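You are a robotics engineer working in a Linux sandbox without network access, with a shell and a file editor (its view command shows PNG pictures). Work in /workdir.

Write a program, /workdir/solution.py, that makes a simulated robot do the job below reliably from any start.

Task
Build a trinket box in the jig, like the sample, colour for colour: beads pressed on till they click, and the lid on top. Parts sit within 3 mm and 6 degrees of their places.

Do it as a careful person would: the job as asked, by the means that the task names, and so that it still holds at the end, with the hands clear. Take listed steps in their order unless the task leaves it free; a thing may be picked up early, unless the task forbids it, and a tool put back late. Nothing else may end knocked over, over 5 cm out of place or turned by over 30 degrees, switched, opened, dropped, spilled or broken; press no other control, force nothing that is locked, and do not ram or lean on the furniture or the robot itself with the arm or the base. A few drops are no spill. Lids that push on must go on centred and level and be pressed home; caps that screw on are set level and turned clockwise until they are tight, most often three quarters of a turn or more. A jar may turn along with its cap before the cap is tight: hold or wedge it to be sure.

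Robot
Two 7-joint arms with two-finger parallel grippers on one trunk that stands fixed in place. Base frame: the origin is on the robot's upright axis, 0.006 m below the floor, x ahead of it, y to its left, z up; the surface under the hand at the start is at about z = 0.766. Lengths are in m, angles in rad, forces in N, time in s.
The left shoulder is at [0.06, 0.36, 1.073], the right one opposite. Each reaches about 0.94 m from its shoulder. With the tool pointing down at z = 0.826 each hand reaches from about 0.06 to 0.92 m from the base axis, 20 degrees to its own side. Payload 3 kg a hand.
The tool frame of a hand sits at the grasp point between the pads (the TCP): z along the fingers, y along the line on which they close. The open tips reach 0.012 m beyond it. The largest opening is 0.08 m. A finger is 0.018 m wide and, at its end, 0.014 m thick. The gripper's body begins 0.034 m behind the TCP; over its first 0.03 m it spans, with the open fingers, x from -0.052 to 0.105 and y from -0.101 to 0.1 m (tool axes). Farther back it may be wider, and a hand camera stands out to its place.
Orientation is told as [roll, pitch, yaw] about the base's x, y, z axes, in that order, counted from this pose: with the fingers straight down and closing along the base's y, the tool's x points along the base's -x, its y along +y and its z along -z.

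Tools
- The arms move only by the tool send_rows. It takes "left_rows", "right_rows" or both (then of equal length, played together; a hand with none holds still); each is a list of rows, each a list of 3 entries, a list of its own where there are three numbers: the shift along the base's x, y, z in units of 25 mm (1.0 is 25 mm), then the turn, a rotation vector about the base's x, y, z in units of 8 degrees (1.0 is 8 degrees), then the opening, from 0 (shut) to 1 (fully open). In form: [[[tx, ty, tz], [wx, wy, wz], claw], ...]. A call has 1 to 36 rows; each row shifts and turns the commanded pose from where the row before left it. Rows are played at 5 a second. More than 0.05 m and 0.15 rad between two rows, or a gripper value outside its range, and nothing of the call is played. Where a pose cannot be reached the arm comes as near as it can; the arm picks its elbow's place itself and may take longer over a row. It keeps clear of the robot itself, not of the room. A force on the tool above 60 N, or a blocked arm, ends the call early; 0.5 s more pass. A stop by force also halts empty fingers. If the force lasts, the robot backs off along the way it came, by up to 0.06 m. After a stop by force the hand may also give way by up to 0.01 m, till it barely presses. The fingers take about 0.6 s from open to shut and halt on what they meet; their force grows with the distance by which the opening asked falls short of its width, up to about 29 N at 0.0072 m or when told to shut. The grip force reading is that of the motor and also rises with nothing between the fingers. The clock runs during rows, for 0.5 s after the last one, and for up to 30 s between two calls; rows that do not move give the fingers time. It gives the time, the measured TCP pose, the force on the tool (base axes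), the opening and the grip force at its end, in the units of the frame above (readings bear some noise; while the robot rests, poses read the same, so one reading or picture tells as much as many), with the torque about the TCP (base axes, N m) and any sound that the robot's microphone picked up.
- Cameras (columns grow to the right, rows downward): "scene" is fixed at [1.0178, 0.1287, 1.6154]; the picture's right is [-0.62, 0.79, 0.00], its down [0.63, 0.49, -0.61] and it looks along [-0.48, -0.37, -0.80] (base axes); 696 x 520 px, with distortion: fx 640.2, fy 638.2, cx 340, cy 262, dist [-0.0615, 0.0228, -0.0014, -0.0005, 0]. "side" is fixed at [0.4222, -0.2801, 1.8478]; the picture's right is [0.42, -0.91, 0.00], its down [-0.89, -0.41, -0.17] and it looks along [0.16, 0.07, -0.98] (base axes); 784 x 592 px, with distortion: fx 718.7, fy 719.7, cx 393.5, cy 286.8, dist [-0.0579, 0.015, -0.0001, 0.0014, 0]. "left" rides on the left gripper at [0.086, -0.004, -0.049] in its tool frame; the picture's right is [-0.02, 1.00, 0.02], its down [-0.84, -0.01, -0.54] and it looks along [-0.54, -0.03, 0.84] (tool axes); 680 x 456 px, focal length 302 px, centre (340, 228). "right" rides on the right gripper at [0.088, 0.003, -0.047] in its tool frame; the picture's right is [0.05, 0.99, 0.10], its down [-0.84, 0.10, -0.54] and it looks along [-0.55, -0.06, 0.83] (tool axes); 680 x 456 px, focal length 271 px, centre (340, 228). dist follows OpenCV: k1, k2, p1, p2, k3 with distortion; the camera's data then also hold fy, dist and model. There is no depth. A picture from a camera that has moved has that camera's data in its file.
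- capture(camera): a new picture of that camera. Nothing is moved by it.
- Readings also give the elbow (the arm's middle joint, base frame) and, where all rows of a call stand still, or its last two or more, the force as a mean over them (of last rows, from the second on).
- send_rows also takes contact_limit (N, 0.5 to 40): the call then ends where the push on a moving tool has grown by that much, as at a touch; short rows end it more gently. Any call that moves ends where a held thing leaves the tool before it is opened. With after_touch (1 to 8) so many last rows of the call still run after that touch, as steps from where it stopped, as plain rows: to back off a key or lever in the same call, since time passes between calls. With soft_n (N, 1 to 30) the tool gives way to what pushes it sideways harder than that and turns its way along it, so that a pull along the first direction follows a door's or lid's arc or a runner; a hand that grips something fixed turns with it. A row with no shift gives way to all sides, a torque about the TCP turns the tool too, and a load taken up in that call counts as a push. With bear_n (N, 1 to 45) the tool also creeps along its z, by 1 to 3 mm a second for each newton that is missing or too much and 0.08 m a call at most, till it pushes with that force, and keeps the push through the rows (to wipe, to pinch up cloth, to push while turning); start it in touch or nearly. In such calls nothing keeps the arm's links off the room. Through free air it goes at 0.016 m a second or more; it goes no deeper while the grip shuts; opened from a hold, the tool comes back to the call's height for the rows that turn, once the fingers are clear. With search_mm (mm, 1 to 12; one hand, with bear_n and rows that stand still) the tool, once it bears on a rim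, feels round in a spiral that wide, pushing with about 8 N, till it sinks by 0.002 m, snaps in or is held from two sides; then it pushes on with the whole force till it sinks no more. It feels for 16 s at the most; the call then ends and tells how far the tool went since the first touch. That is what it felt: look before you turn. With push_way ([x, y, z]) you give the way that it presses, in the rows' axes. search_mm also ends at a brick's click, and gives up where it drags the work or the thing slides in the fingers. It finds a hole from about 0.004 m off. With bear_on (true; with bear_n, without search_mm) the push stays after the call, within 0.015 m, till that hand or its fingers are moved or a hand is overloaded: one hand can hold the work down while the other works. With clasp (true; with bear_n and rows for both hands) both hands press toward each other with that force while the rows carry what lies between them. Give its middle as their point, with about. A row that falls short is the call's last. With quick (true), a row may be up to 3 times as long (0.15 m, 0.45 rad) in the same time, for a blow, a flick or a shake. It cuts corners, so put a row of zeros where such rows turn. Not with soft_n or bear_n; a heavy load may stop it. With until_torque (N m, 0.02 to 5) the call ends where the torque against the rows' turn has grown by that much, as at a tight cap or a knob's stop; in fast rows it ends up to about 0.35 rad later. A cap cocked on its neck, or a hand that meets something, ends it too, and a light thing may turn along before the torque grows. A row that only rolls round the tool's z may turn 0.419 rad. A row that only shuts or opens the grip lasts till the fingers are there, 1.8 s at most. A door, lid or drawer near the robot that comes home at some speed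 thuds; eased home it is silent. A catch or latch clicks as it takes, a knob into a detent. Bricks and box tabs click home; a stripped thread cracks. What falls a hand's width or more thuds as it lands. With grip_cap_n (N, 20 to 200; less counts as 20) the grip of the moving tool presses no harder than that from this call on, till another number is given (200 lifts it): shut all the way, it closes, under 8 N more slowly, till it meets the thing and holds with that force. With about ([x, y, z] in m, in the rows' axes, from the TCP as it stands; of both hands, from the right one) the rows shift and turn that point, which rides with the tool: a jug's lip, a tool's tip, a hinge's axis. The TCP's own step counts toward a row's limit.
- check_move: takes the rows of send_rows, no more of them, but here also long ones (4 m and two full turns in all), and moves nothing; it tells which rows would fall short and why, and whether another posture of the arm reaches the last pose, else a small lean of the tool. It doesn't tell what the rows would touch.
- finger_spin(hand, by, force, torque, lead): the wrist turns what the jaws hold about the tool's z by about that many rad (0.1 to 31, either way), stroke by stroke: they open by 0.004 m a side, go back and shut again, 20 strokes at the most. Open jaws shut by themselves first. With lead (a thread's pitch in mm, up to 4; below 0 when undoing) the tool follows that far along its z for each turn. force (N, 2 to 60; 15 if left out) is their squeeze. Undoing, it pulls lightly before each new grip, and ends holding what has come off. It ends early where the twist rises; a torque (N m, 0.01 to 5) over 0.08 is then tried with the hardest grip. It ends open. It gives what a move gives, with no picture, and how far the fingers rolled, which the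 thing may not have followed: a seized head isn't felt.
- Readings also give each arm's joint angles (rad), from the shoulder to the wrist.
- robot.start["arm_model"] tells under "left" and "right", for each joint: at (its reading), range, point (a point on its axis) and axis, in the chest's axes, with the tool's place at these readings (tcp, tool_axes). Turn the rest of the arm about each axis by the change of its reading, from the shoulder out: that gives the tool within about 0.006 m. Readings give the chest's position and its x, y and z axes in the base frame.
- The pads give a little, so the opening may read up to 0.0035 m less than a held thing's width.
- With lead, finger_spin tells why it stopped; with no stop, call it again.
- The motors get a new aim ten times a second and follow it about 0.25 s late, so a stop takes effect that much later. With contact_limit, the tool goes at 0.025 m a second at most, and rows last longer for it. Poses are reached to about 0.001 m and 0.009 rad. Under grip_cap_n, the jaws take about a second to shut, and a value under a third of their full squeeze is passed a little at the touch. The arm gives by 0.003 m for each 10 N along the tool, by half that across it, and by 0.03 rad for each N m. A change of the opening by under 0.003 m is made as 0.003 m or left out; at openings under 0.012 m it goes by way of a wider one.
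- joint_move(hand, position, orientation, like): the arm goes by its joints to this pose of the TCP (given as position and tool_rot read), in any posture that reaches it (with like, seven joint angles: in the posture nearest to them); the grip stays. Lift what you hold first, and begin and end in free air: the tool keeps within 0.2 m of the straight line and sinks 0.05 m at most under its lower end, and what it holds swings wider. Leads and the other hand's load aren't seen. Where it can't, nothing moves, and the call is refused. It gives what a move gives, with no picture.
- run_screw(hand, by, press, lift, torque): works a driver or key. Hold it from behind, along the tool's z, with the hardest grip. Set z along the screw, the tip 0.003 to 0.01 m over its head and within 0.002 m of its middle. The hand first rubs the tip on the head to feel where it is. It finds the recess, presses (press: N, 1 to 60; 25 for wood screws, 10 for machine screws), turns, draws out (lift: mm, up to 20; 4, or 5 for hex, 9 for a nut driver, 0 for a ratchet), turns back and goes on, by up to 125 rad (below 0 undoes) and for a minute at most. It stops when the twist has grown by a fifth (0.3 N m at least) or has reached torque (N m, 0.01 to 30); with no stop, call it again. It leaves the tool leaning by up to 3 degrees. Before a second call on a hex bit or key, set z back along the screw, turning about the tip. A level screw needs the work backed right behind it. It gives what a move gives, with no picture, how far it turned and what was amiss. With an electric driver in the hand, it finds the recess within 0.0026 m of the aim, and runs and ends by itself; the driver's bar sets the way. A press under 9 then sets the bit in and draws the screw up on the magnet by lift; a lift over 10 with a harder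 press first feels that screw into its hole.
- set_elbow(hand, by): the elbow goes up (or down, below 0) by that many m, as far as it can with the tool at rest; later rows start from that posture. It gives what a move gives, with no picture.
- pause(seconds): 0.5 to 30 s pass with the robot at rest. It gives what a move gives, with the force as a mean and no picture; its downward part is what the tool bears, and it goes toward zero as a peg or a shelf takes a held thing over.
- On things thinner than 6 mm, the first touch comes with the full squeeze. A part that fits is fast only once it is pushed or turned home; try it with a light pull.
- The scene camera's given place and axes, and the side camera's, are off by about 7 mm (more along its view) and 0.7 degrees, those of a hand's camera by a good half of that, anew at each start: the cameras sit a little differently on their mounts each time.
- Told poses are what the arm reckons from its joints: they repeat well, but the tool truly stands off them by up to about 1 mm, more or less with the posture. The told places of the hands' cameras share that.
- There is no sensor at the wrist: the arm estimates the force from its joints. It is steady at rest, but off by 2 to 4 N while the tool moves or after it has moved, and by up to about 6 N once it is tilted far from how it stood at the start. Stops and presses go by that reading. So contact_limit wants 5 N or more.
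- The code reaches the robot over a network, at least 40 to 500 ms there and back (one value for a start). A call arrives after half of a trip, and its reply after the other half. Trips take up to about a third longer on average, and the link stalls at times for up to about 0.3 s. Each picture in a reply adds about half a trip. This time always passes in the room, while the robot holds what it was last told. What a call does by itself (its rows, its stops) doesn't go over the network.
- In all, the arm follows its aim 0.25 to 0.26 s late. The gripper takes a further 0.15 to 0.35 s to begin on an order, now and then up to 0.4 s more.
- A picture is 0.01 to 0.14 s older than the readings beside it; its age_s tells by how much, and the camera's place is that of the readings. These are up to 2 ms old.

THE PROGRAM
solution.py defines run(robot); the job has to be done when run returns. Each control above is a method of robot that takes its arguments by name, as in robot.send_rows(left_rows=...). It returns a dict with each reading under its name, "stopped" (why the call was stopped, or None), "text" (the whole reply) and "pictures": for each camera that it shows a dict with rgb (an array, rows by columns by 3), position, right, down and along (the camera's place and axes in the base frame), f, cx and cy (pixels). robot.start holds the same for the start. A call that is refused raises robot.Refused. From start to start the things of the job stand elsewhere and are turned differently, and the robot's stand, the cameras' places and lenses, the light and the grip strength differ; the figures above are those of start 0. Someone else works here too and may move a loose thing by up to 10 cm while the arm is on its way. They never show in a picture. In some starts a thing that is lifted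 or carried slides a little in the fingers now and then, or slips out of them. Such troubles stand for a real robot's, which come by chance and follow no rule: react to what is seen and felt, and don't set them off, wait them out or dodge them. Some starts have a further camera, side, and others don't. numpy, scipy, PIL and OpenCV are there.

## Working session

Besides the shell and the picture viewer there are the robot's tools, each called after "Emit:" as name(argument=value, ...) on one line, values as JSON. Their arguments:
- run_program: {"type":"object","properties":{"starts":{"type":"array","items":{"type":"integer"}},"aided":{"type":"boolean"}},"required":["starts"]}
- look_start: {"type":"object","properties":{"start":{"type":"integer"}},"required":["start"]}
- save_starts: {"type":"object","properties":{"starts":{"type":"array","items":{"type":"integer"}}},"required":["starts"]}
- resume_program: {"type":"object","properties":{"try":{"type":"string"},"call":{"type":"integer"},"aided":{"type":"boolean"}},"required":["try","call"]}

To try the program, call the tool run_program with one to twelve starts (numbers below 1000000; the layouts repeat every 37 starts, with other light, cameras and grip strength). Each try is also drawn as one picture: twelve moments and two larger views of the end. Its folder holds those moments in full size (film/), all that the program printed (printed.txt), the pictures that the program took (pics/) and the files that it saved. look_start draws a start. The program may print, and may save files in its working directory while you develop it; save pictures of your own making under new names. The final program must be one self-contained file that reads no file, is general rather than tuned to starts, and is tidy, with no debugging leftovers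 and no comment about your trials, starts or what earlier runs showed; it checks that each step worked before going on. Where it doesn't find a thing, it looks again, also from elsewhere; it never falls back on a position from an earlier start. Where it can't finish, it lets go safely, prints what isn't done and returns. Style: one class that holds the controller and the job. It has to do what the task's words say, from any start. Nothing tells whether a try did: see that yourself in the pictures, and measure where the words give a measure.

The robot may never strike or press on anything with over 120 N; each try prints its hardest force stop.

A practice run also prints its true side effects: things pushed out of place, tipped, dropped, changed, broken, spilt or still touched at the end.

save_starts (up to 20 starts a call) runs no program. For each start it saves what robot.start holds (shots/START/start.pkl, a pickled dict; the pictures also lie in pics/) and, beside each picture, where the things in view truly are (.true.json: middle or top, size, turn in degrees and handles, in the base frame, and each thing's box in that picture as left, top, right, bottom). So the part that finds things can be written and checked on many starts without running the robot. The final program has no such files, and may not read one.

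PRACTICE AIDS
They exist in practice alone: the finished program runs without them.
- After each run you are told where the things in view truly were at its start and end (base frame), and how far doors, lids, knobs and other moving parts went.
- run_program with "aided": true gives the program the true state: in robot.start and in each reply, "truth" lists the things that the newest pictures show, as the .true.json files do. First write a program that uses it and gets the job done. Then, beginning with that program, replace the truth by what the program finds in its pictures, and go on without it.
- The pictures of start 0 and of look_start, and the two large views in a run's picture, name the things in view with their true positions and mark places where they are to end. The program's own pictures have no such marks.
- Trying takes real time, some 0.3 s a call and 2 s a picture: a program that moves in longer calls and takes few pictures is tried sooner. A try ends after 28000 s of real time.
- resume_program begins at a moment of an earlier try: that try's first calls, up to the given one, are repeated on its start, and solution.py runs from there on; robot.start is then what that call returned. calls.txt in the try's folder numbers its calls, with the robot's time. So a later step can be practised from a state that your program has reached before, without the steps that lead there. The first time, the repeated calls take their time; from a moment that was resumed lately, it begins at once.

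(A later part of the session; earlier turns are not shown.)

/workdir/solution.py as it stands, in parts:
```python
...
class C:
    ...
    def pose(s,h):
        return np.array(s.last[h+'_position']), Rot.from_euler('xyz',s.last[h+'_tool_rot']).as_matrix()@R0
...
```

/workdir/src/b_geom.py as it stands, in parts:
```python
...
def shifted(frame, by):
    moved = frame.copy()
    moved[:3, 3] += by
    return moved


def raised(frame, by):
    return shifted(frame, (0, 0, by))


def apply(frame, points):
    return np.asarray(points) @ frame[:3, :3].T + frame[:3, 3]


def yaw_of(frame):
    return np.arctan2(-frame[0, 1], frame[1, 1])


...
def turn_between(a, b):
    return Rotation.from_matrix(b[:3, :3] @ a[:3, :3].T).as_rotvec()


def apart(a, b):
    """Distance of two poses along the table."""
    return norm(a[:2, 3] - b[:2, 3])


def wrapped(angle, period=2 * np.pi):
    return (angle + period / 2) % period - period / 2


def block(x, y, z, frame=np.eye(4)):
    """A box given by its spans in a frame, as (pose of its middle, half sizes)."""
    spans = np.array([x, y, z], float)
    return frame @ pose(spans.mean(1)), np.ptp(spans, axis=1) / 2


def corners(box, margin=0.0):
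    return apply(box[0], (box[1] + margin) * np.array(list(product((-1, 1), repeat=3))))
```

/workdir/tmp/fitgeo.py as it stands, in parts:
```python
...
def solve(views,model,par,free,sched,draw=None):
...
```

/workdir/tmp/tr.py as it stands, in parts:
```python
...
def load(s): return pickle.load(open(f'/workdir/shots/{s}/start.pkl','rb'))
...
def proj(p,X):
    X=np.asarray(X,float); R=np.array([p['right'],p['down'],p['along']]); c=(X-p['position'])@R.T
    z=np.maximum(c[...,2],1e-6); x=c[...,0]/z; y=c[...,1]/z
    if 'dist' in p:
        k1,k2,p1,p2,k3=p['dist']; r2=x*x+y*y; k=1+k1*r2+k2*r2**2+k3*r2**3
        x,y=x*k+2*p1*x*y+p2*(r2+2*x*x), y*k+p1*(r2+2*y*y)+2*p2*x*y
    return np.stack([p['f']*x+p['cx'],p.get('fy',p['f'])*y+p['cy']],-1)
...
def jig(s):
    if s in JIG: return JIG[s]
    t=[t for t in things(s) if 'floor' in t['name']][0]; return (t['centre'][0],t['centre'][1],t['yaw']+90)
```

View /workdir/tmp/m.png

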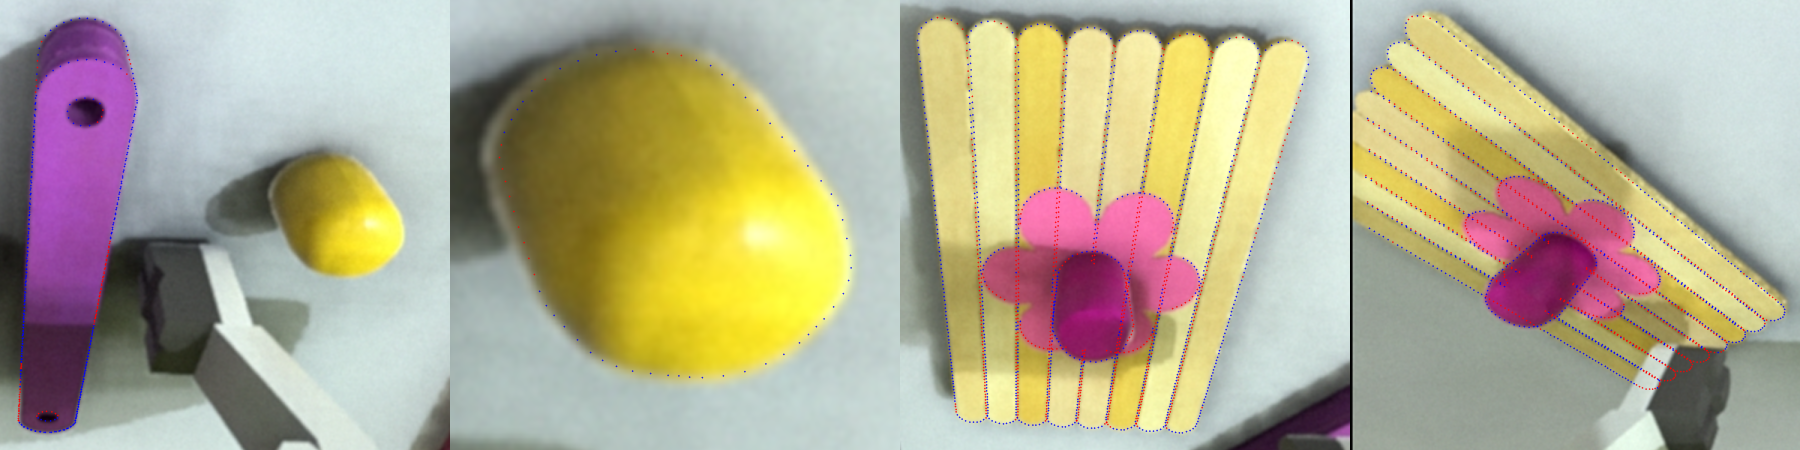

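```bash
cd /workdir
cd src; cat > a_head.py <<'E'
"""Build the trinket box in the jig: bars on the dowels in the sample's order, beads, lid.

Things are found by colour and measured by fitting their edges in the hand cameras' pictures.
The hand cameras are first calibrated on the jig, which also gives the table's height and the
size of the kit. Lengths are in metres, except in the kit's drawings, which are in millimetres.
"""
from itertools import permutations, product
from types import SimpleNamespace as Record

import cv2
import numpy as np
from numpy.linalg import inv, norm
from scipy.ndimage import gaussian_filter1d
from scipy.spatial.transform import Rotation

MM = 0.001
DEG = np.pi / 180

# The robot.
SIDE = {'right': -1, 'left': 1}
ARM_LENGTH = 0.7185         # shoulder to wrist, nearly stretched
WRIST_OFFSET = 0.088        # wrist to the tool's axis
TOOL_LENGTH = 0.207         # wrist to TCP along that axis
TWIST_RANGE = (-3.55, 1.98)  # of the last joint, less a margin
FULL_GAP = 0.08
ROW_SHIFT, ROW_TURN, MAX_ROWS = 0.025, 8 * DEG, 36

# The room.
ROUGH_TABLE = 0.766
WORK_AREA = ((0.36, 1.0), (-0.8, 0.56))
TRAVEL_HEIGHT = 0.135       # of the TCP over the table: clears the dowels and the sample

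# The kit, in millimetres at its nominal size.
COLOURS = ('purple', 'plain', 'green', 'pink')
BAR_LENGTH, BAR_WIDTH, BAR_HEIGHT = 114, 14.3, 12
HOLE = 48                   # holes from a bar's middle, dowels from the floor's centre lines
FLOOR_TOP, SILL_TOP, WALL_TOP, DOWEL_TOP = 6, 18, 66, 76.3
BOARD = 72                  # half the side of the jig's board
BEAD_RADIUS, BEAD_HEIGHT = 8.7, 17
LID_WIDTH, LID_CLEAT, LID_TOP, KNOB_RADIUS, KNOB_TOP = 74, 3, 9.1, 8.6, 30
CARD = 2                    # thickness of what the sample stands on
E
cat > c_shapes.py <<'E'


# ---------------------------------------------------------------- drawings
# A drawing has edges that a camera can see, and solids (boxes) that hide edges and block the hand.
# An edge is a 'line' through its points, or the outline ('hull') of the convex body they span.

def ring(radius, z, stretch=0.0):
    """A closed level circle; with stretch, its two halves are drawn apart along x."""
    angle = (np.arange(25) + 0.5) * 15 * DEG
    return np.c_[radius * np.cos(angle) + stretch * np.sign(np.cos(angle)),
                 radius * np.sin(angle), np.full(25, z)]


def turned(profile):
    return 'hull', np.vstack([ring(radius, z) for radius, z in profile])


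def rectangle(x, y, z):
    return 'line', np.array([[x[i], y[j], z] for i, j in ((0, 0), (1, 0), (1, 1), (0, 1), (0, 0))], float)


def assembled(pieces):
    """One drawing from (drawing, pose) pairs."""
    return Record(edges=[(kind, apply(at, points)) for piece, at in pieces for kind, points in piece.edges],
                  solids=[(at @ middle, half) for piece, at in pieces for middle, half in piece.solids])


def bar_drawing(drilled=True):
    top = ring(BAR_WIDTH / 2, BAR_HEIGHT, (BAR_LENGTH - BAR_WIDTH) / 2)
    edges = [('line', top)]
    if drilled:
        edges += [('hull', np.vstack([top, top * (1, 1, 0)]))]
        edges += [('line', ring(2.55, BAR_HEIGHT) + (x, 0, 0)) for x in (-HOLE, HOLE)] * 3
    return Record(edges=edges, solids=[block((-55.5, 55.5), (-7.1, 7.1), (0, BAR_HEIGHT))])


def bead_drawing():
    profile = [(6.1, 0), (7.7, 2.2), (8.3, 5), (8.6, 8.5), (8.6, 12), (7.7, 14.6), (5, 16.6), (1, 17.6)]
    return Record(edges=[turned(profile)], solids=[block((-7, 7), (-7, 7), (0, 15))])


def lid_drawing():
    half = LID_WIDTH / 2
    edges = [('line', np.array([[-52, y, LID_TOP], [52, y, LID_TOP]])) for y in (-half, half)]
    tip = np.roll(ring(4.7, LID_TOP, 52.2)[:24], 5, axis=0)[:10]
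    edges += [('line', tip * (end, 1, 1) + (0, (stick - 3.5) * 9.14, 0)) for stick in range(8) for end in (-1, 1)]
    edges += [turned([(8.3, LID_TOP), (8.8, 26), (7.3, KNOB_TOP)])]
    return Record(edges=edges, solids=[block((-56, 56), (-half, half), (0, LID_TOP)),
                                       block((-6, 6), (-6, 6), (0, KNOB_TOP - 1))])


def floor_drawing():
    """The stick floor with its two sills, which run along x, and its four dowels."""
    seams = [('line', np.array([[x, -40, FLOOR_TOP], [x, 40, FLOOR_TOP]])) for x in (np.arange(10) - 4.5) * 10.22]
    sticks = Record(edges=seams, solids=[block((-56, 56), (-56, 56), (0, FLOOR_TOP))])
    dowel = Record(edges=[turned([(2.3, SILL_TOP), (2.3, 72), (0.85, DOWEL_TOP)])],
                   solids=[block((-1.5, 1.5), (-1.5, 1.5), (0, 72)), block((-0.5, 0.5), (-0.5, 0.5), (72, 76))])
    return assembled([(sticks, pose())]
                     + [(bar_drawing(drilled=False), pose((0, y, FLOOR_TOP))) for y in (-HOLE, HOLE)]
                     + [(dowel, pose((x, y, 0))) for x, y in product((-HOLE, HOLE), repeat=2)])


def jig_drawing():
    board = Record(edges=[rectangle((-BOARD, BOARD), (-BOARD, BOARD), 0.4)], solids=[])
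    x, y = (58.3, BOARD), (-30.2, 30.2)
    fence = Record(edges=[rectangle(x, y, FLOOR_TOP)], solids=[block(x, y, (0, FLOOR_TOP))])
    return assembled([(board, pose())] + [(fence, pose(yaw=side * np.pi / 2)) for side in range(4)])


DRAWINGS = {'bar': bar_drawing(), 'bead': bead_drawing(), 'lid': lid_drawing(),
            'floor': floor_drawing(), 'jig': jig_drawing()}


def bar_seat(layer, side):
    """Where a bar belongs on the floor; the lowest layer lies across the sills."""
    return pose(yaw=(layer + 1) % 2 * np.pi / 2) @ pose((0, side * HOLE, SILL_TOP + layer * BAR_HEIGHT))


BEAD_SEATS = [pose((x, y, WALL_TOP)) for x, y in product((HOLE, -HOLE), repeat=2)]
LID_SEAT = pose((0, 0, WALL_TOP - LID_CLEAT), np.pi / 2)


def finger_blocks(gap):
    """The fingers in the tool's frame: pad, elbow and root of each."""
    steps = ((0.009, 0, 0.014, -0.006, 0.012), (0.01, 0.009, 0.02, -0.014, -0.006), (0.011, 0.012, 0.026, -0.034, -0.014))
    return [block((-half, half), (side * (gap / 2 + inner), side * (gap / 2 + outer)), (back, front))
            for side in (-1, 1) for half, inner, outer, back, front in steps]


HAND_BLOCKS = [block((-0.019, 0.019), (-0.102, 0.102), (-0.06, -0.034)),     # gripper body
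               block((-0.028, 0.028), (-0.104, 0.104), (-0.11, -0.055)),
               block((-0.053, -0.02), (-0.018, 0.018), (-0.082, -0.043)),    # box on its back
               block((0.07, 0.117), (-0.022, 0.022), (-0.085, -0.046)),      # camera
               block((0.02, 0.08), (-0.01, 0.01), (-0.1, -0.066)),           # its bracket
               block((-0.09, 0.09), (-0.09, 0.09), (-0.25, -0.115)),         # wrist
               block((-0.045, 0.045), (-0.045, 0.045), (-0.12, -0.1))]
E
cat > d_vision.py <<'E'


# ---------------------------------------------------------------- pictures

def view_of(picture):
    """A picture with its camera's pose and lens."""
    frame = pose(picture['position'])
    frame[:3, :3] = Rotation.from_matrix(np.c_[picture['right'], picture['down'], picture['along']]).as_matrix()
    rgb = np.asarray(picture['rgb'], np.float32)
    return Record(rgb=rgb, frame=frame, focal=np.array([picture['f'], picture.get('fy', picture['f'])]),
                  centre=np.array([picture['cx'], picture['cy']]), bulge=picture.get('dist', (0, 0))[:2],
                  clear=np.ones(rgb.shape[:2], np.float32), in_front=[])


def pixels(view, in_camera):
    flat = in_camera[..., :2] / np.maximum(in_camera[..., 2:], 0.005)
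    square = np.minimum((flat ** 2).sum(-1, keepdims=True), 1)
    return flat * (1 + view.bulge[0] * square + view.bulge[1] * square ** 2) * view.focal + view.centre


def project(view, points):
    return pixels(view, apply(inv(view.frame), points))


def read(image, at):
    """An image's values at a 2-d array of pixel positions; zero outside of it."""
    return cv2.remap(image, at.astype(np.float32), None, cv2.INTER_LINEAR)


def read_at(view, image, points):
    return read(image, project(view, points)[None])[0]


def blanked(view, boxes, margin):
    """The part of a picture that is clear of the hand and of these boxes."""
    mask = view.clear.copy()
    for box in boxes:
        cv2.fillConvexPoly(mask, cv2.convexHull(project(view, corners(box, margin)).round().astype(np.int32)), 0)
    return mask


def level_grid(area, z, step):
    x, y = np.meshgrid(np.arange(*area[0], step), np.arange(*area[1], step), indexing='ij')
    return np.dstack([x, y, np.full_like(x, z)])


def around(frame, distance):
    return [(middle - distance, middle + distance) for middle in frame[:2, 3]]


def tints(rgb):
    """Redness and yellowness, which hardly depend on brightness."""
    red, green, blue = np.moveaxis(np.log(rgb + 0.06), -1, 0)
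    return red - green, (red + green) / 2 - blue


def paper_colour(view, area, z):
    """The commonest pale colour in an area: that of the paper on the table."""
    at = project(view, level_grid(area, z, 4 * MM))
    seen = read(view.rgb, at)[read(view.clear, at) > 0.99]
    if len(seen) < 200:
        seen = view.rgb[::4, ::4].reshape(-1, 3)
    seen = seen[seen.sum(1) >= np.percentile(seen.sum(1), 35)]
    red, yellow = tints(seen / 200)
    count, reds, yellows = np.histogram2d(red, yellow, 60, [(-0.45, 0.45)] * 2)
    i, j = np.unravel_index(cv2.GaussianBlur(count, (0, 0), 1.5).argmax(), count.shape)
    off = np.hypot(red - reds[i:i + 2].mean(), yellow - yellows[j:j + 2].mean())
    return np.median(seen[off <= max(0.04, off.min())], axis=0)


def sort_colours(view, paper):
    """Balance a picture on the paper's colour and mark the kit's colours in it."""
    view.balanced = view.rgb / paper.astype(np.float32)
    smooth = cv2.GaussianBlur(view.balanced, (0, 0), 0.8)
    red, yellow = tints(smooth)
    hue, depth = np.arctan2(yellow, red) / DEG, np.hypot(red, yellow)
    ranges = {'purple': (-60, -11, 0.3), 'pink': (-11, 38, 0.3), 'green': (112, 175, 0.35),
              'plain': (52, 106, 0.19), 'bead': (68, 102, 0.68), 'flower': (-60, 38, 0.25)}
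    view.colours = {name: ((hue > low) & (hue <= high) & (depth > least)).astype(np.float32)
                    for name, (low, high, least) in ranges.items()}
    view.colours['paper'] = ((depth < 0.22) & (smooth.mean(2) > 0.3)).astype(np.float32)


# ---------------------------------------------------------------- finding by colour

def patch(length, width, at=(0, 0)):
    """Points that fill a rectangle."""
    x, y = np.meshgrid(np.arange(0.5, length) - length / 2, np.arange(0.5, width) - width / 2)
    return np.c_[x.ravel(), y.ravel()] + at


def disc(outer, inner=0, at=(0, 0)):
    points = patch(2 * outer, 2 * outer)
    return points[(norm(points, axis=1) < outer) & (norm(points, axis=1) >= inner)] + at


def both_sides(points):
    return np.vstack([points, -points])


def bar_pattern(colour):
    """A pattern lists (colour, points, weight): where a thing seen from above has a colour, and where not."""
    return [(colour, patch(108, 10), 1), (colour, both_sides(patch(100, 5, (0, 14))), -0.45),
            (colour, both_sides(patch(8, 12, (63, 0))), -0.25)]


BEAD_PATTERN = [('bead', disc(7), 1), ('bead', disc(17, 12), -1)]
LID_PATTERN = [('flower', disc(21), 0.5), ('plain', both_sides(patch(26, 70, (42, 0))), 0.5),
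               ('plain', both_sides(patch(110, 8, (0, 44))), -0.2), ('plain', both_sides(patch(8, 70, (64, 0))), -0.2)]
SAMPLE_PATTERN = [('flower', disc(21), 0.35), ('plain', both_sides(patch(26, 70, (42, 0))), 0.2),
                  ('bead', np.vstack([disc(6, at=seat[:2, 3]) for seat in BEAD_SEATS]), 0.45),
                  ('bead', both_sides(patch(60, 10, (0, HOLE))), -0.3)]
JIG_PATTERN = [('plain', patch(140, 140), 0.5), ('flower', disc(25), -1),
               ('plain', both_sides(np.vstack([patch(140, 10, (0, 66)), patch(10, 140, (66, 0))])), 0.5),
               ('plain', both_sides(np.vstack([patch(160, 10, (0, 79)), patch(10, 160, (79, 0))])), -1)]


def match(view, pattern, area, z, scale, yaws, mask=None, step=2 * MM):
    """How well a pattern fits at each place of a level area: the places, scores and best turns."""
    grid = level_grid(area, z, step)
    at = project(view, grid)
    mask = view.clear if mask is None else mask
    maps = {colour: read(view.colours[colour] * mask, at) for colour, _, _ in pattern}
    half = int(max(norm(points, axis=1).max() for _, points, _ in pattern) * scale / step) + 2
    scores = []
    for yaw in yaws:
        kernels = {colour: np.zeros((2 * half + 1,) * 2, np.float32) for colour in maps}
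        for colour, points, weight in pattern:
            cells = np.round(points @ pose(yaw=yaw)[:2, :2].T * scale / step).astype(int) + half
            np.add.at(kernels[colour], tuple(cells.T), weight / len(points))
        scores.append(sum(cv2.filter2D(maps[colour], -1, kernels[colour], borderType=cv2.BORDER_CONSTANT)
                          for colour in maps))
    return grid, np.max(scores, 0), np.asarray(yaws)[np.argmax(scores, 0)]


def peaks(matched, least, spacing, most):
    """The best matches as (score, pose); none lies within another's spacing (along it, across it)."""
    grid, score, yaw = matched
    found = []
    while len(found) < most and score.max() > least:
        best = np.unravel_index(score.argmax(), score.shape)
        found.append((float(score[best]), pose(grid[best], yaw[best])))
        score = np.where((abs(apply(inv(found[-1][1]), grid)[..., :2]) < spacing).all(-1), 0, score)
    return found


# ---------------------------------------------------------------- measuring by edges

def hidden_by(boxes, points, eye, slack):
    """Which points have one of the boxes between them and the eye, farther off than slack."""
    hidden = np.zeros(len(points), bool)
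    for middle, half in boxes:
        into = inv(middle)
        start = apply(into, points)
        way = apply(into, eye) - start
        way = way / norm(way, axis=1, keepdims=True) + 1e-12
        a, b = (-half - start) / way, (half - start) / way
        hidden |= np.maximum(np.minimum(a, b).max(1), slack) < np.maximum(a, b).min(1)
    return hidden


def visible_edges(view, drawing, to_camera, spacing):
    """Points along the edges that the camera sees, and the edges' directions in the picture."""
    points, ahead = [], []
    for kind, line in drawing.edges:
        if kind == 'hull':
            hull = cv2.convexHull(pixels(view, apply(to_camera, line)).astype(np.float32), returnPoints=False)
            line = line[np.append(hull, hull[0])]
        run = np.r_[0, np.cumsum(norm(np.diff(line, axis=0), axis=1))]
        stops = np.arange(spacing / 2, run[-1] - 0.05, spacing)
        for out, at in ((points, stops), (ahead, stops + 0.05)):
            out.append(np.column_stack([np.interp(at, run, column) for column in line.T]))
    points, ahead = np.vstack(points), np.vstack(ahead)
    in_camera = apply(to_camera, points)
    at = pixels(view, in_camera)
    keep = ((at > 4) & (at < np.array(view.clear.shape[::-1]) - 5)).all(1)
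    keep &= ~hidden_by(view.in_front, in_camera, np.zeros(3), 0)
    if len(drawing.solids) > 1:
        keep &= ~hidden_by(drawing.solids, points, inv(to_camera)[:3, 3], 0.8)
    along = pixels(view, apply(to_camera, ahead[keep])) - at[keep]
    return points[keep], along / (norm(along, axis=1, keepdims=True) + 1e-12)


def edge_profiles(shots, x, spread, offsets, spacing):
    """For each edge point: how it moves across its edge with the unknowns, and the contrast along that way."""
    slopes, contrasts = [np.zeros((0, len(x)))], [np.zeros((0, len(offsets)))]
    for view, drawing, place in shots:
        points, along = visible_edges(view, drawing, place(x), spacing)
        if not len(points):
            continue
        at = pixels(view, apply(place(x), points))
        across = along[:, ::-1] * (-1, 1)
        slopes.append(np.column_stack([((pixels(view, apply(place(x + step), points)) - at) * across).sum(1) * 100
                                       for step in np.diag(spread) / 100]))
        line = at[:, None] + across[:, None] * offsets[:, None]
        line = np.clip(line, 1, np.array(view.clear.shape[::-1]) - 2)
        colour = sum(read(view.balanced, line + side * along[:, None]) for side in (-1, 0, 1)) / 3
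        change = gaussian_filter1d(colour, 1.3, axis=1, order=1) / (offsets[1] - offsets[0])
        contrasts.append(norm(change - 0.5 * change.mean(2, keepdims=True), axis=2))
    return np.vstack(slopes), np.vstack(contrasts)


def edginess(contrast):
    return contrast ** 2 / (contrast ** 2 + 0.025 ** 2)


def search_step(slope, contrast, offsets):
    """The step, in spreads, that lays the most points on edges: a random search that narrows down."""
    chance = np.random.default_rng(0)
    some = chance.permutation(len(slope))[:500]
    slope, strength = slope[some], np.sqrt(np.minimum(contrast[some], 0.15))
    tries = chance.normal(size=(1500, slope.shape[1]))
    for _ in range(5):
        shift = (tries @ slope.T - offsets[0]) / (offsets[1] - offsets[0])
        blurred = gaussian_filter1d(strength, max(1.0, 0.2 * np.median(shift.std(0))), axis=1)
        score = blurred[np.arange(len(slope)), np.clip(shift.round().astype(int), 0, len(offsets) - 1)].mean(1)
        best = tries[np.argsort(-score * (1 - 0.002 * (tries ** 2).sum(1)))[:30]]
        tries = np.repeat(best, 20, axis=0) + chance.normal(size=(600, 30)) @ (best - best.mean(0)) * 0.08
    return best[:5].mean(0)


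def fit(shots, spread, search=10, spacing=1.5):
    """Find the unknowns that lay drawings on the edges in pictures.

    A shot is (view, drawing, place), where place(unknowns) takes the drawing into the camera's frame.
    The unknowns are expected near zero, within their spread. Edges are first sought `search` pixels wide.
    Gives the unknowns and the share of the drawings' edges that was found.
    """
    spread = np.asarray(spread, float)
    x = np.zeros(len(spread))
    if search:
        offsets = np.arange(-search, search + 0.1, 0.5)
        slope, contrast = edge_profiles(shots, x, spread, offsets, spacing)
        if len(slope) < 12:
            return x, 0.0
        x = search_step(slope, contrast, offsets) * spread
    offsets = np.arange(-5, 5.1, 0.5)
    for reach in (3, 2, 1.5, 1.5):
        slope, contrast = edge_profiles(shots, x, spread, offsets, spacing)
        if len(slope) < 12:
            return x, 0.0
        before, here, after = contrast[:, :-2], contrast[:, 1:-1], contrast[:, 2:]
        merit = here * (here >= before) * (here > after) * np.exp(-(offsets[1:-1] / reach) ** 2)
        pick = np.arange(len(slope)), merit.argmax(1)
        bend = np.minimum(before[pick] - 2 * here[pick] + after[pick], -1e-9)
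        found = offsets[1:-1][pick[1]] + 0.25 * np.clip((before[pick] - after[pick]) / bend, -1, 1)
        step = np.zeros(len(x))
        for _ in range(6):
            weight = 0.5 * edginess(here[pick]) / (1 + ((slope @ step - found) * 2 / reach) ** 2) ** 2
            step = np.linalg.solve(slope.T @ (slope * weight[:, None]) + np.eye(len(x)),
                                   slope.T @ (weight * found) - x / spread)
        x = x + step * spread
    return x, float(np.mean(edginess(here[pick]) * (abs(slope @ step - found) < 1)))
E
cat > e_arm.py <<'E'


# ---------------------------------------------------------------- what an arm can do

def tool_pose(at, yaw, lean=0.0, roll=0.0):
    """The tool pointing down, its camera behind it as seen along yaw; lean raises the camera."""
    return pose(at, yaw, 0, roll) @ pose(pitch=np.pi + lean)


def shoulder(hand):
    return np.array([0.06, 0.36 * SIDE[hand], 1.073])


def bearing(hand, point):
    way = point - shoulder(hand)
    return np.arctan2(way[1], way[0])


def posture(hand, tool):
    """How far the arm is from being stretched, and the angle of its last joint."""
    x, y, z = apply(inv(tool), shoulder(hand)) + (0, 0, TOOL_LENGTH)
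    middle = np.mean(TWIST_RANGE)
    return (ARM_LENGTH - np.hypot(np.hypot(x, y) - WRIST_OFFSET, z),
            middle + wrapped(SIDE[hand] * np.arctan2(y, x) - middle))


def strain(hand, tool):
    """A cost that grows near the arm's limits and is infinite beyond them."""
    slack, twist = posture(hand, tool)
    spare = min(twist - TWIST_RANGE[0], TWIST_RANGE[1] - twist)
    if slack < 0 or spare < 0:
        return np.inf
    return 3 * max(0, 1 - slack / 0.012) ** 2 + 2 * max(0, 1 - spare / 0.3) ** 2


def within_reach(hand, tool):
    """This pose, drawn level toward the shoulder as far as needed."""
    inward = -pose(yaw=bearing(hand, tool[:3, 3]))[:3, 0]
    for _ in range(6):
        tool = shifted(tool, inward * max(0, 0.004 - posture(hand, tool)[0]))
    return tool


def swing_and_turn(hand, tool):
    """The tool's tilt, as a rotation vector, and its yaw, counted the way that the wrist can go."""
    axis = np.cross((0, 0, -1), tool[:3, 2])
    swing = axis / (norm(axis) + 1e-12) * np.arctan2(norm(axis), -tool[2, 2])
    yaw = yaw_of(Rotation.from_rotvec(-swing).as_matrix() @ tool[:3, :3])
    middle = bearing(hand, tool[:3, 3]) + SIDE[hand] * np.mean(TWIST_RANGE)
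    return swing, middle + wrapped(yaw - middle)


def glide(hand, start, end, stride):
    """Poses, one a row, that lead from start to end and ease in and out."""
    (swing_a, yaw_a), (swing_b, yaw_b) = swing_and_turn(hand, start), swing_and_turn(hand, end)
    way = end[:3, 3] - start[:3, 3]
    rows = max(norm(way) / stride, np.hypot(norm(swing_b - swing_a), yaw_b - yaw_a) / 0.125)
    steps = np.r_[0.5, np.ones(max(0, int(np.ceil(rows - 1.25)))), 0.5, 0.25]
    poses = []
    for share in np.cumsum(steps) / steps.sum():
        tool = tool_pose(start[:3, 3] + share * way, yaw_a + share * (yaw_b - yaw_a))
        tool[:3, :3] = Rotation.from_rotvec(swing_a + share * (swing_b - swing_a)).as_matrix() @ tool[:3, :3]
        poses.append(tool)
    return poses


def filled(boxes, step=5 * MM):
    """Points on the sides and tops of boxes."""
    points = []
    for middle, half in boxes:
        grid = np.stack(np.meshgrid(*[np.linspace(-1, 1, int(2 * size / step) + 2) for size in half]), -1)
        points.append(apply(middle, grid[(abs(grid[..., :2]).max(-1) == 1) | (grid[..., 2] == 1)] * half))
    return np.vstack(points)


def clearance(boxes, frame, points):
    """The least distance from points to boxes that lie along the axes of a frame."""
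    local = apply(inv(frame), points)
    return min(np.sqrt((np.maximum(abs(local - middle[:3, 3]) - half, 0) ** 2).sum(1).min(initial=1.0))
               for middle, half in boxes)
E
cat > f_ctrl.py <<'E'


# ---------------------------------------------------------------- the controller and the job

class BoxBuilder:
    def __init__(self, robot):
        self.robot = robot
        self.state = robot.start
        self.claw = {hand: 1.0 for hand in SIDE}
        self.held = {hand: None for hand in SIDE}
        self.told_mount = {hand: inv(self.tool(hand)) @ view_of(robot.start['pictures'][hand]).frame for hand in SIDE}
        self.mount = dict(self.told_mount)
        self.paper = {}
        self.table = ROUGH_TABLE
        self.scale = 0.97 * MM      # metres to a millimetre of the drawings
        self.jig = None
        self.floor = None
        self.sample = None
        self.loose = []
        self.built = []

    # ------------------------------------------------------------ moving

    def tool(self, hand):
        roll, pitch, yaw = self.state[hand + '_tool_rot']
        return pose(self.state[hand + '_position'], yaw, pitch, roll) @ pose(pitch=np.pi)

    def gap(self, hand):
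        return self.state[hand + '_finger_gap']

    def follow(self, hand, poses, rest=0, **options):
        """Send the tool through poses, one a row, and let it rest for some rows. True if nothing stopped it."""
        poses = [self.tool(hand)] + poses
        poses += poses[-1:] * rest
        rows = [[((b[:3, 3] - a[:3, 3]) / ROW_SHIFT).tolist(), (turn_between(a, b) / ROW_TURN).tolist(), self.claw[hand]]
                for a, b in zip(poses, poses[1:])]
        for first in range(0, len(rows), MAX_ROWS):
            self.state = self.robot.send_rows(**{hand + '_rows': rows[first:first + MAX_ROWS]}, **options)
            if self.state['stopped']:
                return False
        return True

    def move(self, hand, to, stride=0.03, rest=0, **options):
        return self.follow(hand, glide(hand, self.tool(hand), to, stride), rest, **options)

    def travel(self, hand, to, rest=1):
        """Go up, across above everything, and down to a pose."""
        here, height = self.tool(hand), self.table + TRAVEL_HEIGHT
        over_here = within_reach(hand, raised(here, max(0, height - here[2, 3])))
        over_there = within_reach(hand, raised(to, max(0, height - to[2, 3])))
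        path = glide(hand, here, over_here, 0.03) if height - here[2, 3] > 3 * MM else []
        path += [within_reach(hand, tool) for tool in glide(hand, over_here, over_there, 0.038)]
        if norm(over_there - to) > 0:
            path += glide(hand, over_there, to, 0.03)
        if not self.follow(hand, path, rest):
            raise RuntimeError(f'the {hand} arm was stopped on its way: {self.state["stopped"]}')

    def park(self, hand):
        home = tool_pose((0.38, 0.42 * SIDE[hand], self.table + 0.27), 0)
        if apart(self.tool(hand), home) > 0.02:
            self.travel(hand, home, rest=0)

    # ------------------------------------------------------------ looking

    def sized(self, frame):
        """What takes a drawing's millimetres to a thing at this pose."""
        return frame @ np.diag([self.scale] * 3 + [1])

    def developed(self, camera, picture):
        """A picture with its camera's calibrated pose, what the hand hides of it, and its colours."""
        view = view_of(picture)
        if camera in SIDE:
            view.tool = view.frame @ inv(self.told_mount[camera])
            view.frame = view.tool @ self.mount[camera]
            blocks = finger_blocks(self.gap(camera)) + HAND_BLOCKS[:1]
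            view.in_front = [(inv(self.mount[camera]) @ middle, half + MM) for middle, half in blocks]
            view.clear = blanked(view, [(view.tool @ middle, half) for middle, half in blocks], 2 * MM)
        paper = self.paper.get(camera)
        sort_colours(view, paper_colour(view, WORK_AREA, self.table) if paper is None else paper)
        return view

    def look(self, camera):
        return self.developed(camera, self.robot.capture(camera=camera)['pictures'][camera])

    def look_at(self, hand, point, tool, height=TRAVEL_HEIGHT):
        """With the tool turned as given, take a picture that has a point well clear of the fingers."""
        tool = raised(tool, self.table + height - tool[2, 3])
        camera = tool @ self.mount[hand]
        ray = camera[:3, :3] @ (0, -0.2, 1)
        hit = camera[:3, 3] + ray * (point[2] - camera[2, 3]) / ray[2]
        self.travel(hand, within_reach(hand, shifted(tool, point - hit)), rest=2)
        return self.look(hand)

    # ------------------------------------------------------------ the jig and the cameras

    def jig_candidates(self, views):
        """Places that look like the jig in these pictures, the likeliest first."""
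        votes = 0
        for view in views:
            grid, score, _ = match(view, JIG_PATTERN, WORK_AREA, self.table, self.scale,
                                   np.arange(-45, 45, 10) * DEG, step=5 * MM)
            votes = votes + cv2.dilate(np.maximum(score, 0), np.ones((7, 7))) ** 3
        votes = cv2.GaussianBlur(votes, (0, 0), 2)
        return [at for _, at in peaks((grid, votes, votes * 0), 0.03, (0.1, 0.1), 3)]

    def jig_in(self, view, near):
        """The floor's pose by one picture, and the share of its edges that bear it out."""
        guesses = []
        for z in self.table + np.arange(-0.032, 0.025, 0.006):
            guesses += peaks(match(view, JIG_PATTERN, around(near, 0.15), z, self.scale, np.arange(-45, 45, 3) * DEG),
                             0.3, (0.1, 0.1), 1)
        results = [(None, 0.0)]
        drawing = assembled([(DRAWINGS['floor'], pose()), (DRAWINGS['jig'], pose())])
        for (_, guess), turn in product(sorted(guesses, key=lambda found: -found[0])[:3], (0, np.pi / 2)):
            def at(x):
                return guess @ pose(x[:3], turn + x[3])
            x, share = fit([(view, drawing, lambda x: inv(view.frame) @ self.sized(at(x)))],
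                           [2 * MM, 2 * MM, 4 * MM, 1.5 * DEG], spacing=3)
            results.append((at(x), share))
        return max(results, key=lambda result: result[1])
E
cd ..; cat > build.sh <<'E'
#!/bin/bash
cd /workdir; cat src/[a-z]_*.py > solution.py; for f in "$@"; do cat $f >> solution.py; done; python3 -c "import solution"
E
cat > tmp/t1.py <<'E'
import sys,time; sys.path.insert(0,'/workdir')
import tr; from solution import *
for s in range(25):
    d=tr.load(s); b=BoxBuilder(Record(start=d)); t=time.time()
    V={c:b.developed(c,p) for c,p in d['pictures'].items()}; J=np.array(tr.jig(s)[:2])
    print(s,[[int(norm(a[:2,3]-J)*1000) for a in b.jig_candidates([V[c] for c in cs])] for cs in (list(V),['scene','left','right'],['right'],['scene'])],round(time.time()-t,1))
E
chmod +x build.sh; ./build.sh; cd tmp; python3 t1.py
```

```text
0 [[0, 331, 478], [0, 331, 573], [4, 301, 467], [7, 331, 354]] 0.8
1 [[10, 217, 287], [11, 460, 218], [8, 453, 302], [16, 222, 282]] 0.7
2 [[3, 440, 282], [8, 440, 282], [13, 637, 247], [8, 438, 325]] 0.7
3 [[10, 424, 360], [9, 424, 360], [15, 411, 305], [28, 245, 270]] 0.7
4 [[2, 621, 354], [2, 354, 738], [7, 624], [5, 738, 379]] 0.7
5 [[4, 262, 630], [4, 630, 259], [4], [9, 630, 443]] 0.6
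6 [[2, 724, 483], [2, 483, 484], [5, 483, 489], [7, 708, 267]] 0.7
7 [[5, 271, 433], [6, 271, 433], [6, 276, 468], [5, 433, 216]] 0.7
8 [[2, 316, 603], [5, 603, 316], [2, 603, 326], [10, 712, 283]] 0.7
9 [[5, 454, 615], [4, 454, 615], [4, 615, 525], [4, 446, 659]] 0.7
10 [[8, 282, 627], [8, 280, 627], [10, 272], [22, 267, 617]] 0.7
11 [[4, 420, 270], [4, 270, 430], [9, 270, 422], [0, 443, 408]] 0.7
12 [[5, 454, 305], [10, 454, 305], [1, 310, 468], [15, 309, 422]] 0.7
13 [[7, 641, 470], [11, 641, 470], [11, 635, 407], [14, 643, 444]] 0.7
14 [[5, 270, 665], [5, 270, 672], [12, 270, 304], [12, 681, 460]] 0.7
15 [[2, 417, 299], [2, 422, 464], [8, 465, 303], [11, 431]] 0.7
16 [[4, 447, 362], [7, 362, 426], [0, 640, 364], [7, 530, 595]] 0.7
17 [[4, 619, 293], [4, 627, 293], [9, 638, 293], [3, 622, 517]] 0.7
18 [[1, 298, 644], [3, 298, 309], [15, 287], [6, 305, 310]] 0.7
19 [[18, 590, 420], [18, 264, 590], [19, 264, 304], [24, 592, 448]] 0.7
20 [[2, 472, 596], [4, 585, 357], [2, 585, 455], [12]] 0.7
21 [[4, 310, 700], [1, 315, 491], [4, 565, 464], [14, 310, 424]] 0.7
22 [[1, 429, 388], [1, 388, 431], [5, 485, 534], [5, 428, 496]] 0.7
23 [[5, 477, 502], [12, 475, 406], [9, 511, 493], [16, 360, 306]] 0.7
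24 [[15, 372, 273], [20, 372, 273], [8, 375], [20, 424, 590]] 0.7
```

```bash
cd /workdir; df -h . | tail -1; cat > src/dev.py <<'E'


import pickle as _pickle, time as _time
class _Recorder:
    def __init__(s, robot):
        s._r = robot; s.start = robot.start; s.Refused = robot.Refused; s._log = [('start', {}, s._slim(robot.start))]
    def _slim(s, o):
        o = dict(o); o['pictures'] = {c: {k: v for k, v in p.items() if k != 'rgb'} for c, p in o.get('pictures', {}).items()}; return o
    def __getattr__(s, name):
        def call(**kw):
            o = getattr(s._r, name)(**kw); s._log.append((name, kw, s._slim(o))); return o
        return call
_plain_run = run
def run(robot):
    global _rec
    _rec = _Recorder(robot); t = _time.time(); c = _time.process_time()
    try: _plain_run(_rec)
    finally:
        _pickle.dump(_rec._log, open('log.pkl', 'wb')); open('dbg.txt', 'w').write('\n'.join(_dbg) + '\n'); print('real', round(_time.time() - t), 'cpu', round(_time.process_time() - c))
_dbg = []; _rec = None
def dbg(*a):
    s = ' '.join(str(np.round(v, 4).tolist()) if isinstance(v, (float, np.ndarray, np.floating)) else str(v) for v in a)
    if _rec is None: print(s)
    else: _dbg.append(f'[{len(_rec._log) - 1}] ' + s)
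E
cat > tmp/rp.py <<'E'
import pickle,glob,cv2,sys,numpy as np
sys.path.insert(0,'/workdir')
def rdir(n): return sorted(glob.glob(f'/workdir/runs/{int(n):03d}_*'))[0]
def log(n):
    d=rdir(n); L=pickle.load(open(d+'/log.pkl','rb')); F={c:sorted(glob.glob(d+f'/pics/*_{c}.png'),key=lambda f:int(f.split('/')[-1].split('_')[0])) for c in('left','right','scene','side')}
    for name,kw,o in L:
        for c,p in o['pictures'].items(): p['file']=F[c].pop(0) if F[c] else None
    return L
def full(o):
    o=dict(o); o['pictures']={c:dict(p,rgb=cv2.imread(p['file'])[:,:,::-1]) for c,p in o['pictures'].items()}; return o
class End(BaseException): pass
class Replay:
    class Refused(Exception): pass
    def __init__(s,n,stop=None): s.L=log(n); s.i=0; s.start=full(s.L[0][2]); s.stop=stop or len(s.L)-1; s.layout=int(rdir(n).split('start')[1])%37
    def __getattr__(s,name):
        def call(**kw):
            if s.i>=s.stop: raise End()
            if name=='capture':
                while s.L[s.i+1][0]!='capture': s.i+=1
            elif s.L[s.i+1][0]=='capture': return [l for l in s.L[:s.i+1] if l[0]!='capture'][-1][2]
            s.i+=1; return full(s.L[s.i][2])
        return call
E
cat > tmp/collect.py <<'E'

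    def calibrate(self, hand, near):
        """Look at the jig from several sides; find the camera's true mounting and the floor's pose."""
        views, floors = [], []
        for turn, lean, height in ((-70, 20, 0.14), (0, 0, 0.115), (0, 0, 0.25), (90, -10, 0.125), (170, 35, 0.13)):
            yaw = bearing(hand, near[:3, 3]) - SIDE[hand] * turn * DEG
            view = self.look_at(hand, near[:3, 3], tool_pose(near[:3, 3], yaw, lean * DEG), height)
            floor, share = self.jig_in(view, near)
            dbg(hand, turn, share, None if floor is None else np.r_[floor[:3, 3], yaw_of(floor)])
            if share > 0.4: near = floor
        return near


def run(robot):
    b = BoxBuilder(robot)
    near = b.jig_candidates([b.developed(c, p) for c, p in robot.start['pictures'].items()])[0]
    b.park('left')
    near = b.calibrate('right', near); b.table = near[2, 3]
    for y in (-0.25, 0.05):
        b.look_at('right', near[:3, 3] + (-0.07, y, 0), tool_pose(near[:3, 3], 0), 0.22)
    b.park('right')
    b.calibrate('left', near)
    b.look_at('left', near[:3, 3] + (-0.07, 0.2, 0), tool_pose(near[:3, 3], 0), 0.22)
    b.look_at('left', near[:3, 3] + (-0.1, 0.27, 0), tool_pose(near[:3, 3], 45 * DEG), 0.135)
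E
./build.sh tmp/collect.py src/dev.py
```

```text
/dev/vda        252G  1.6G   80G   2% /
```

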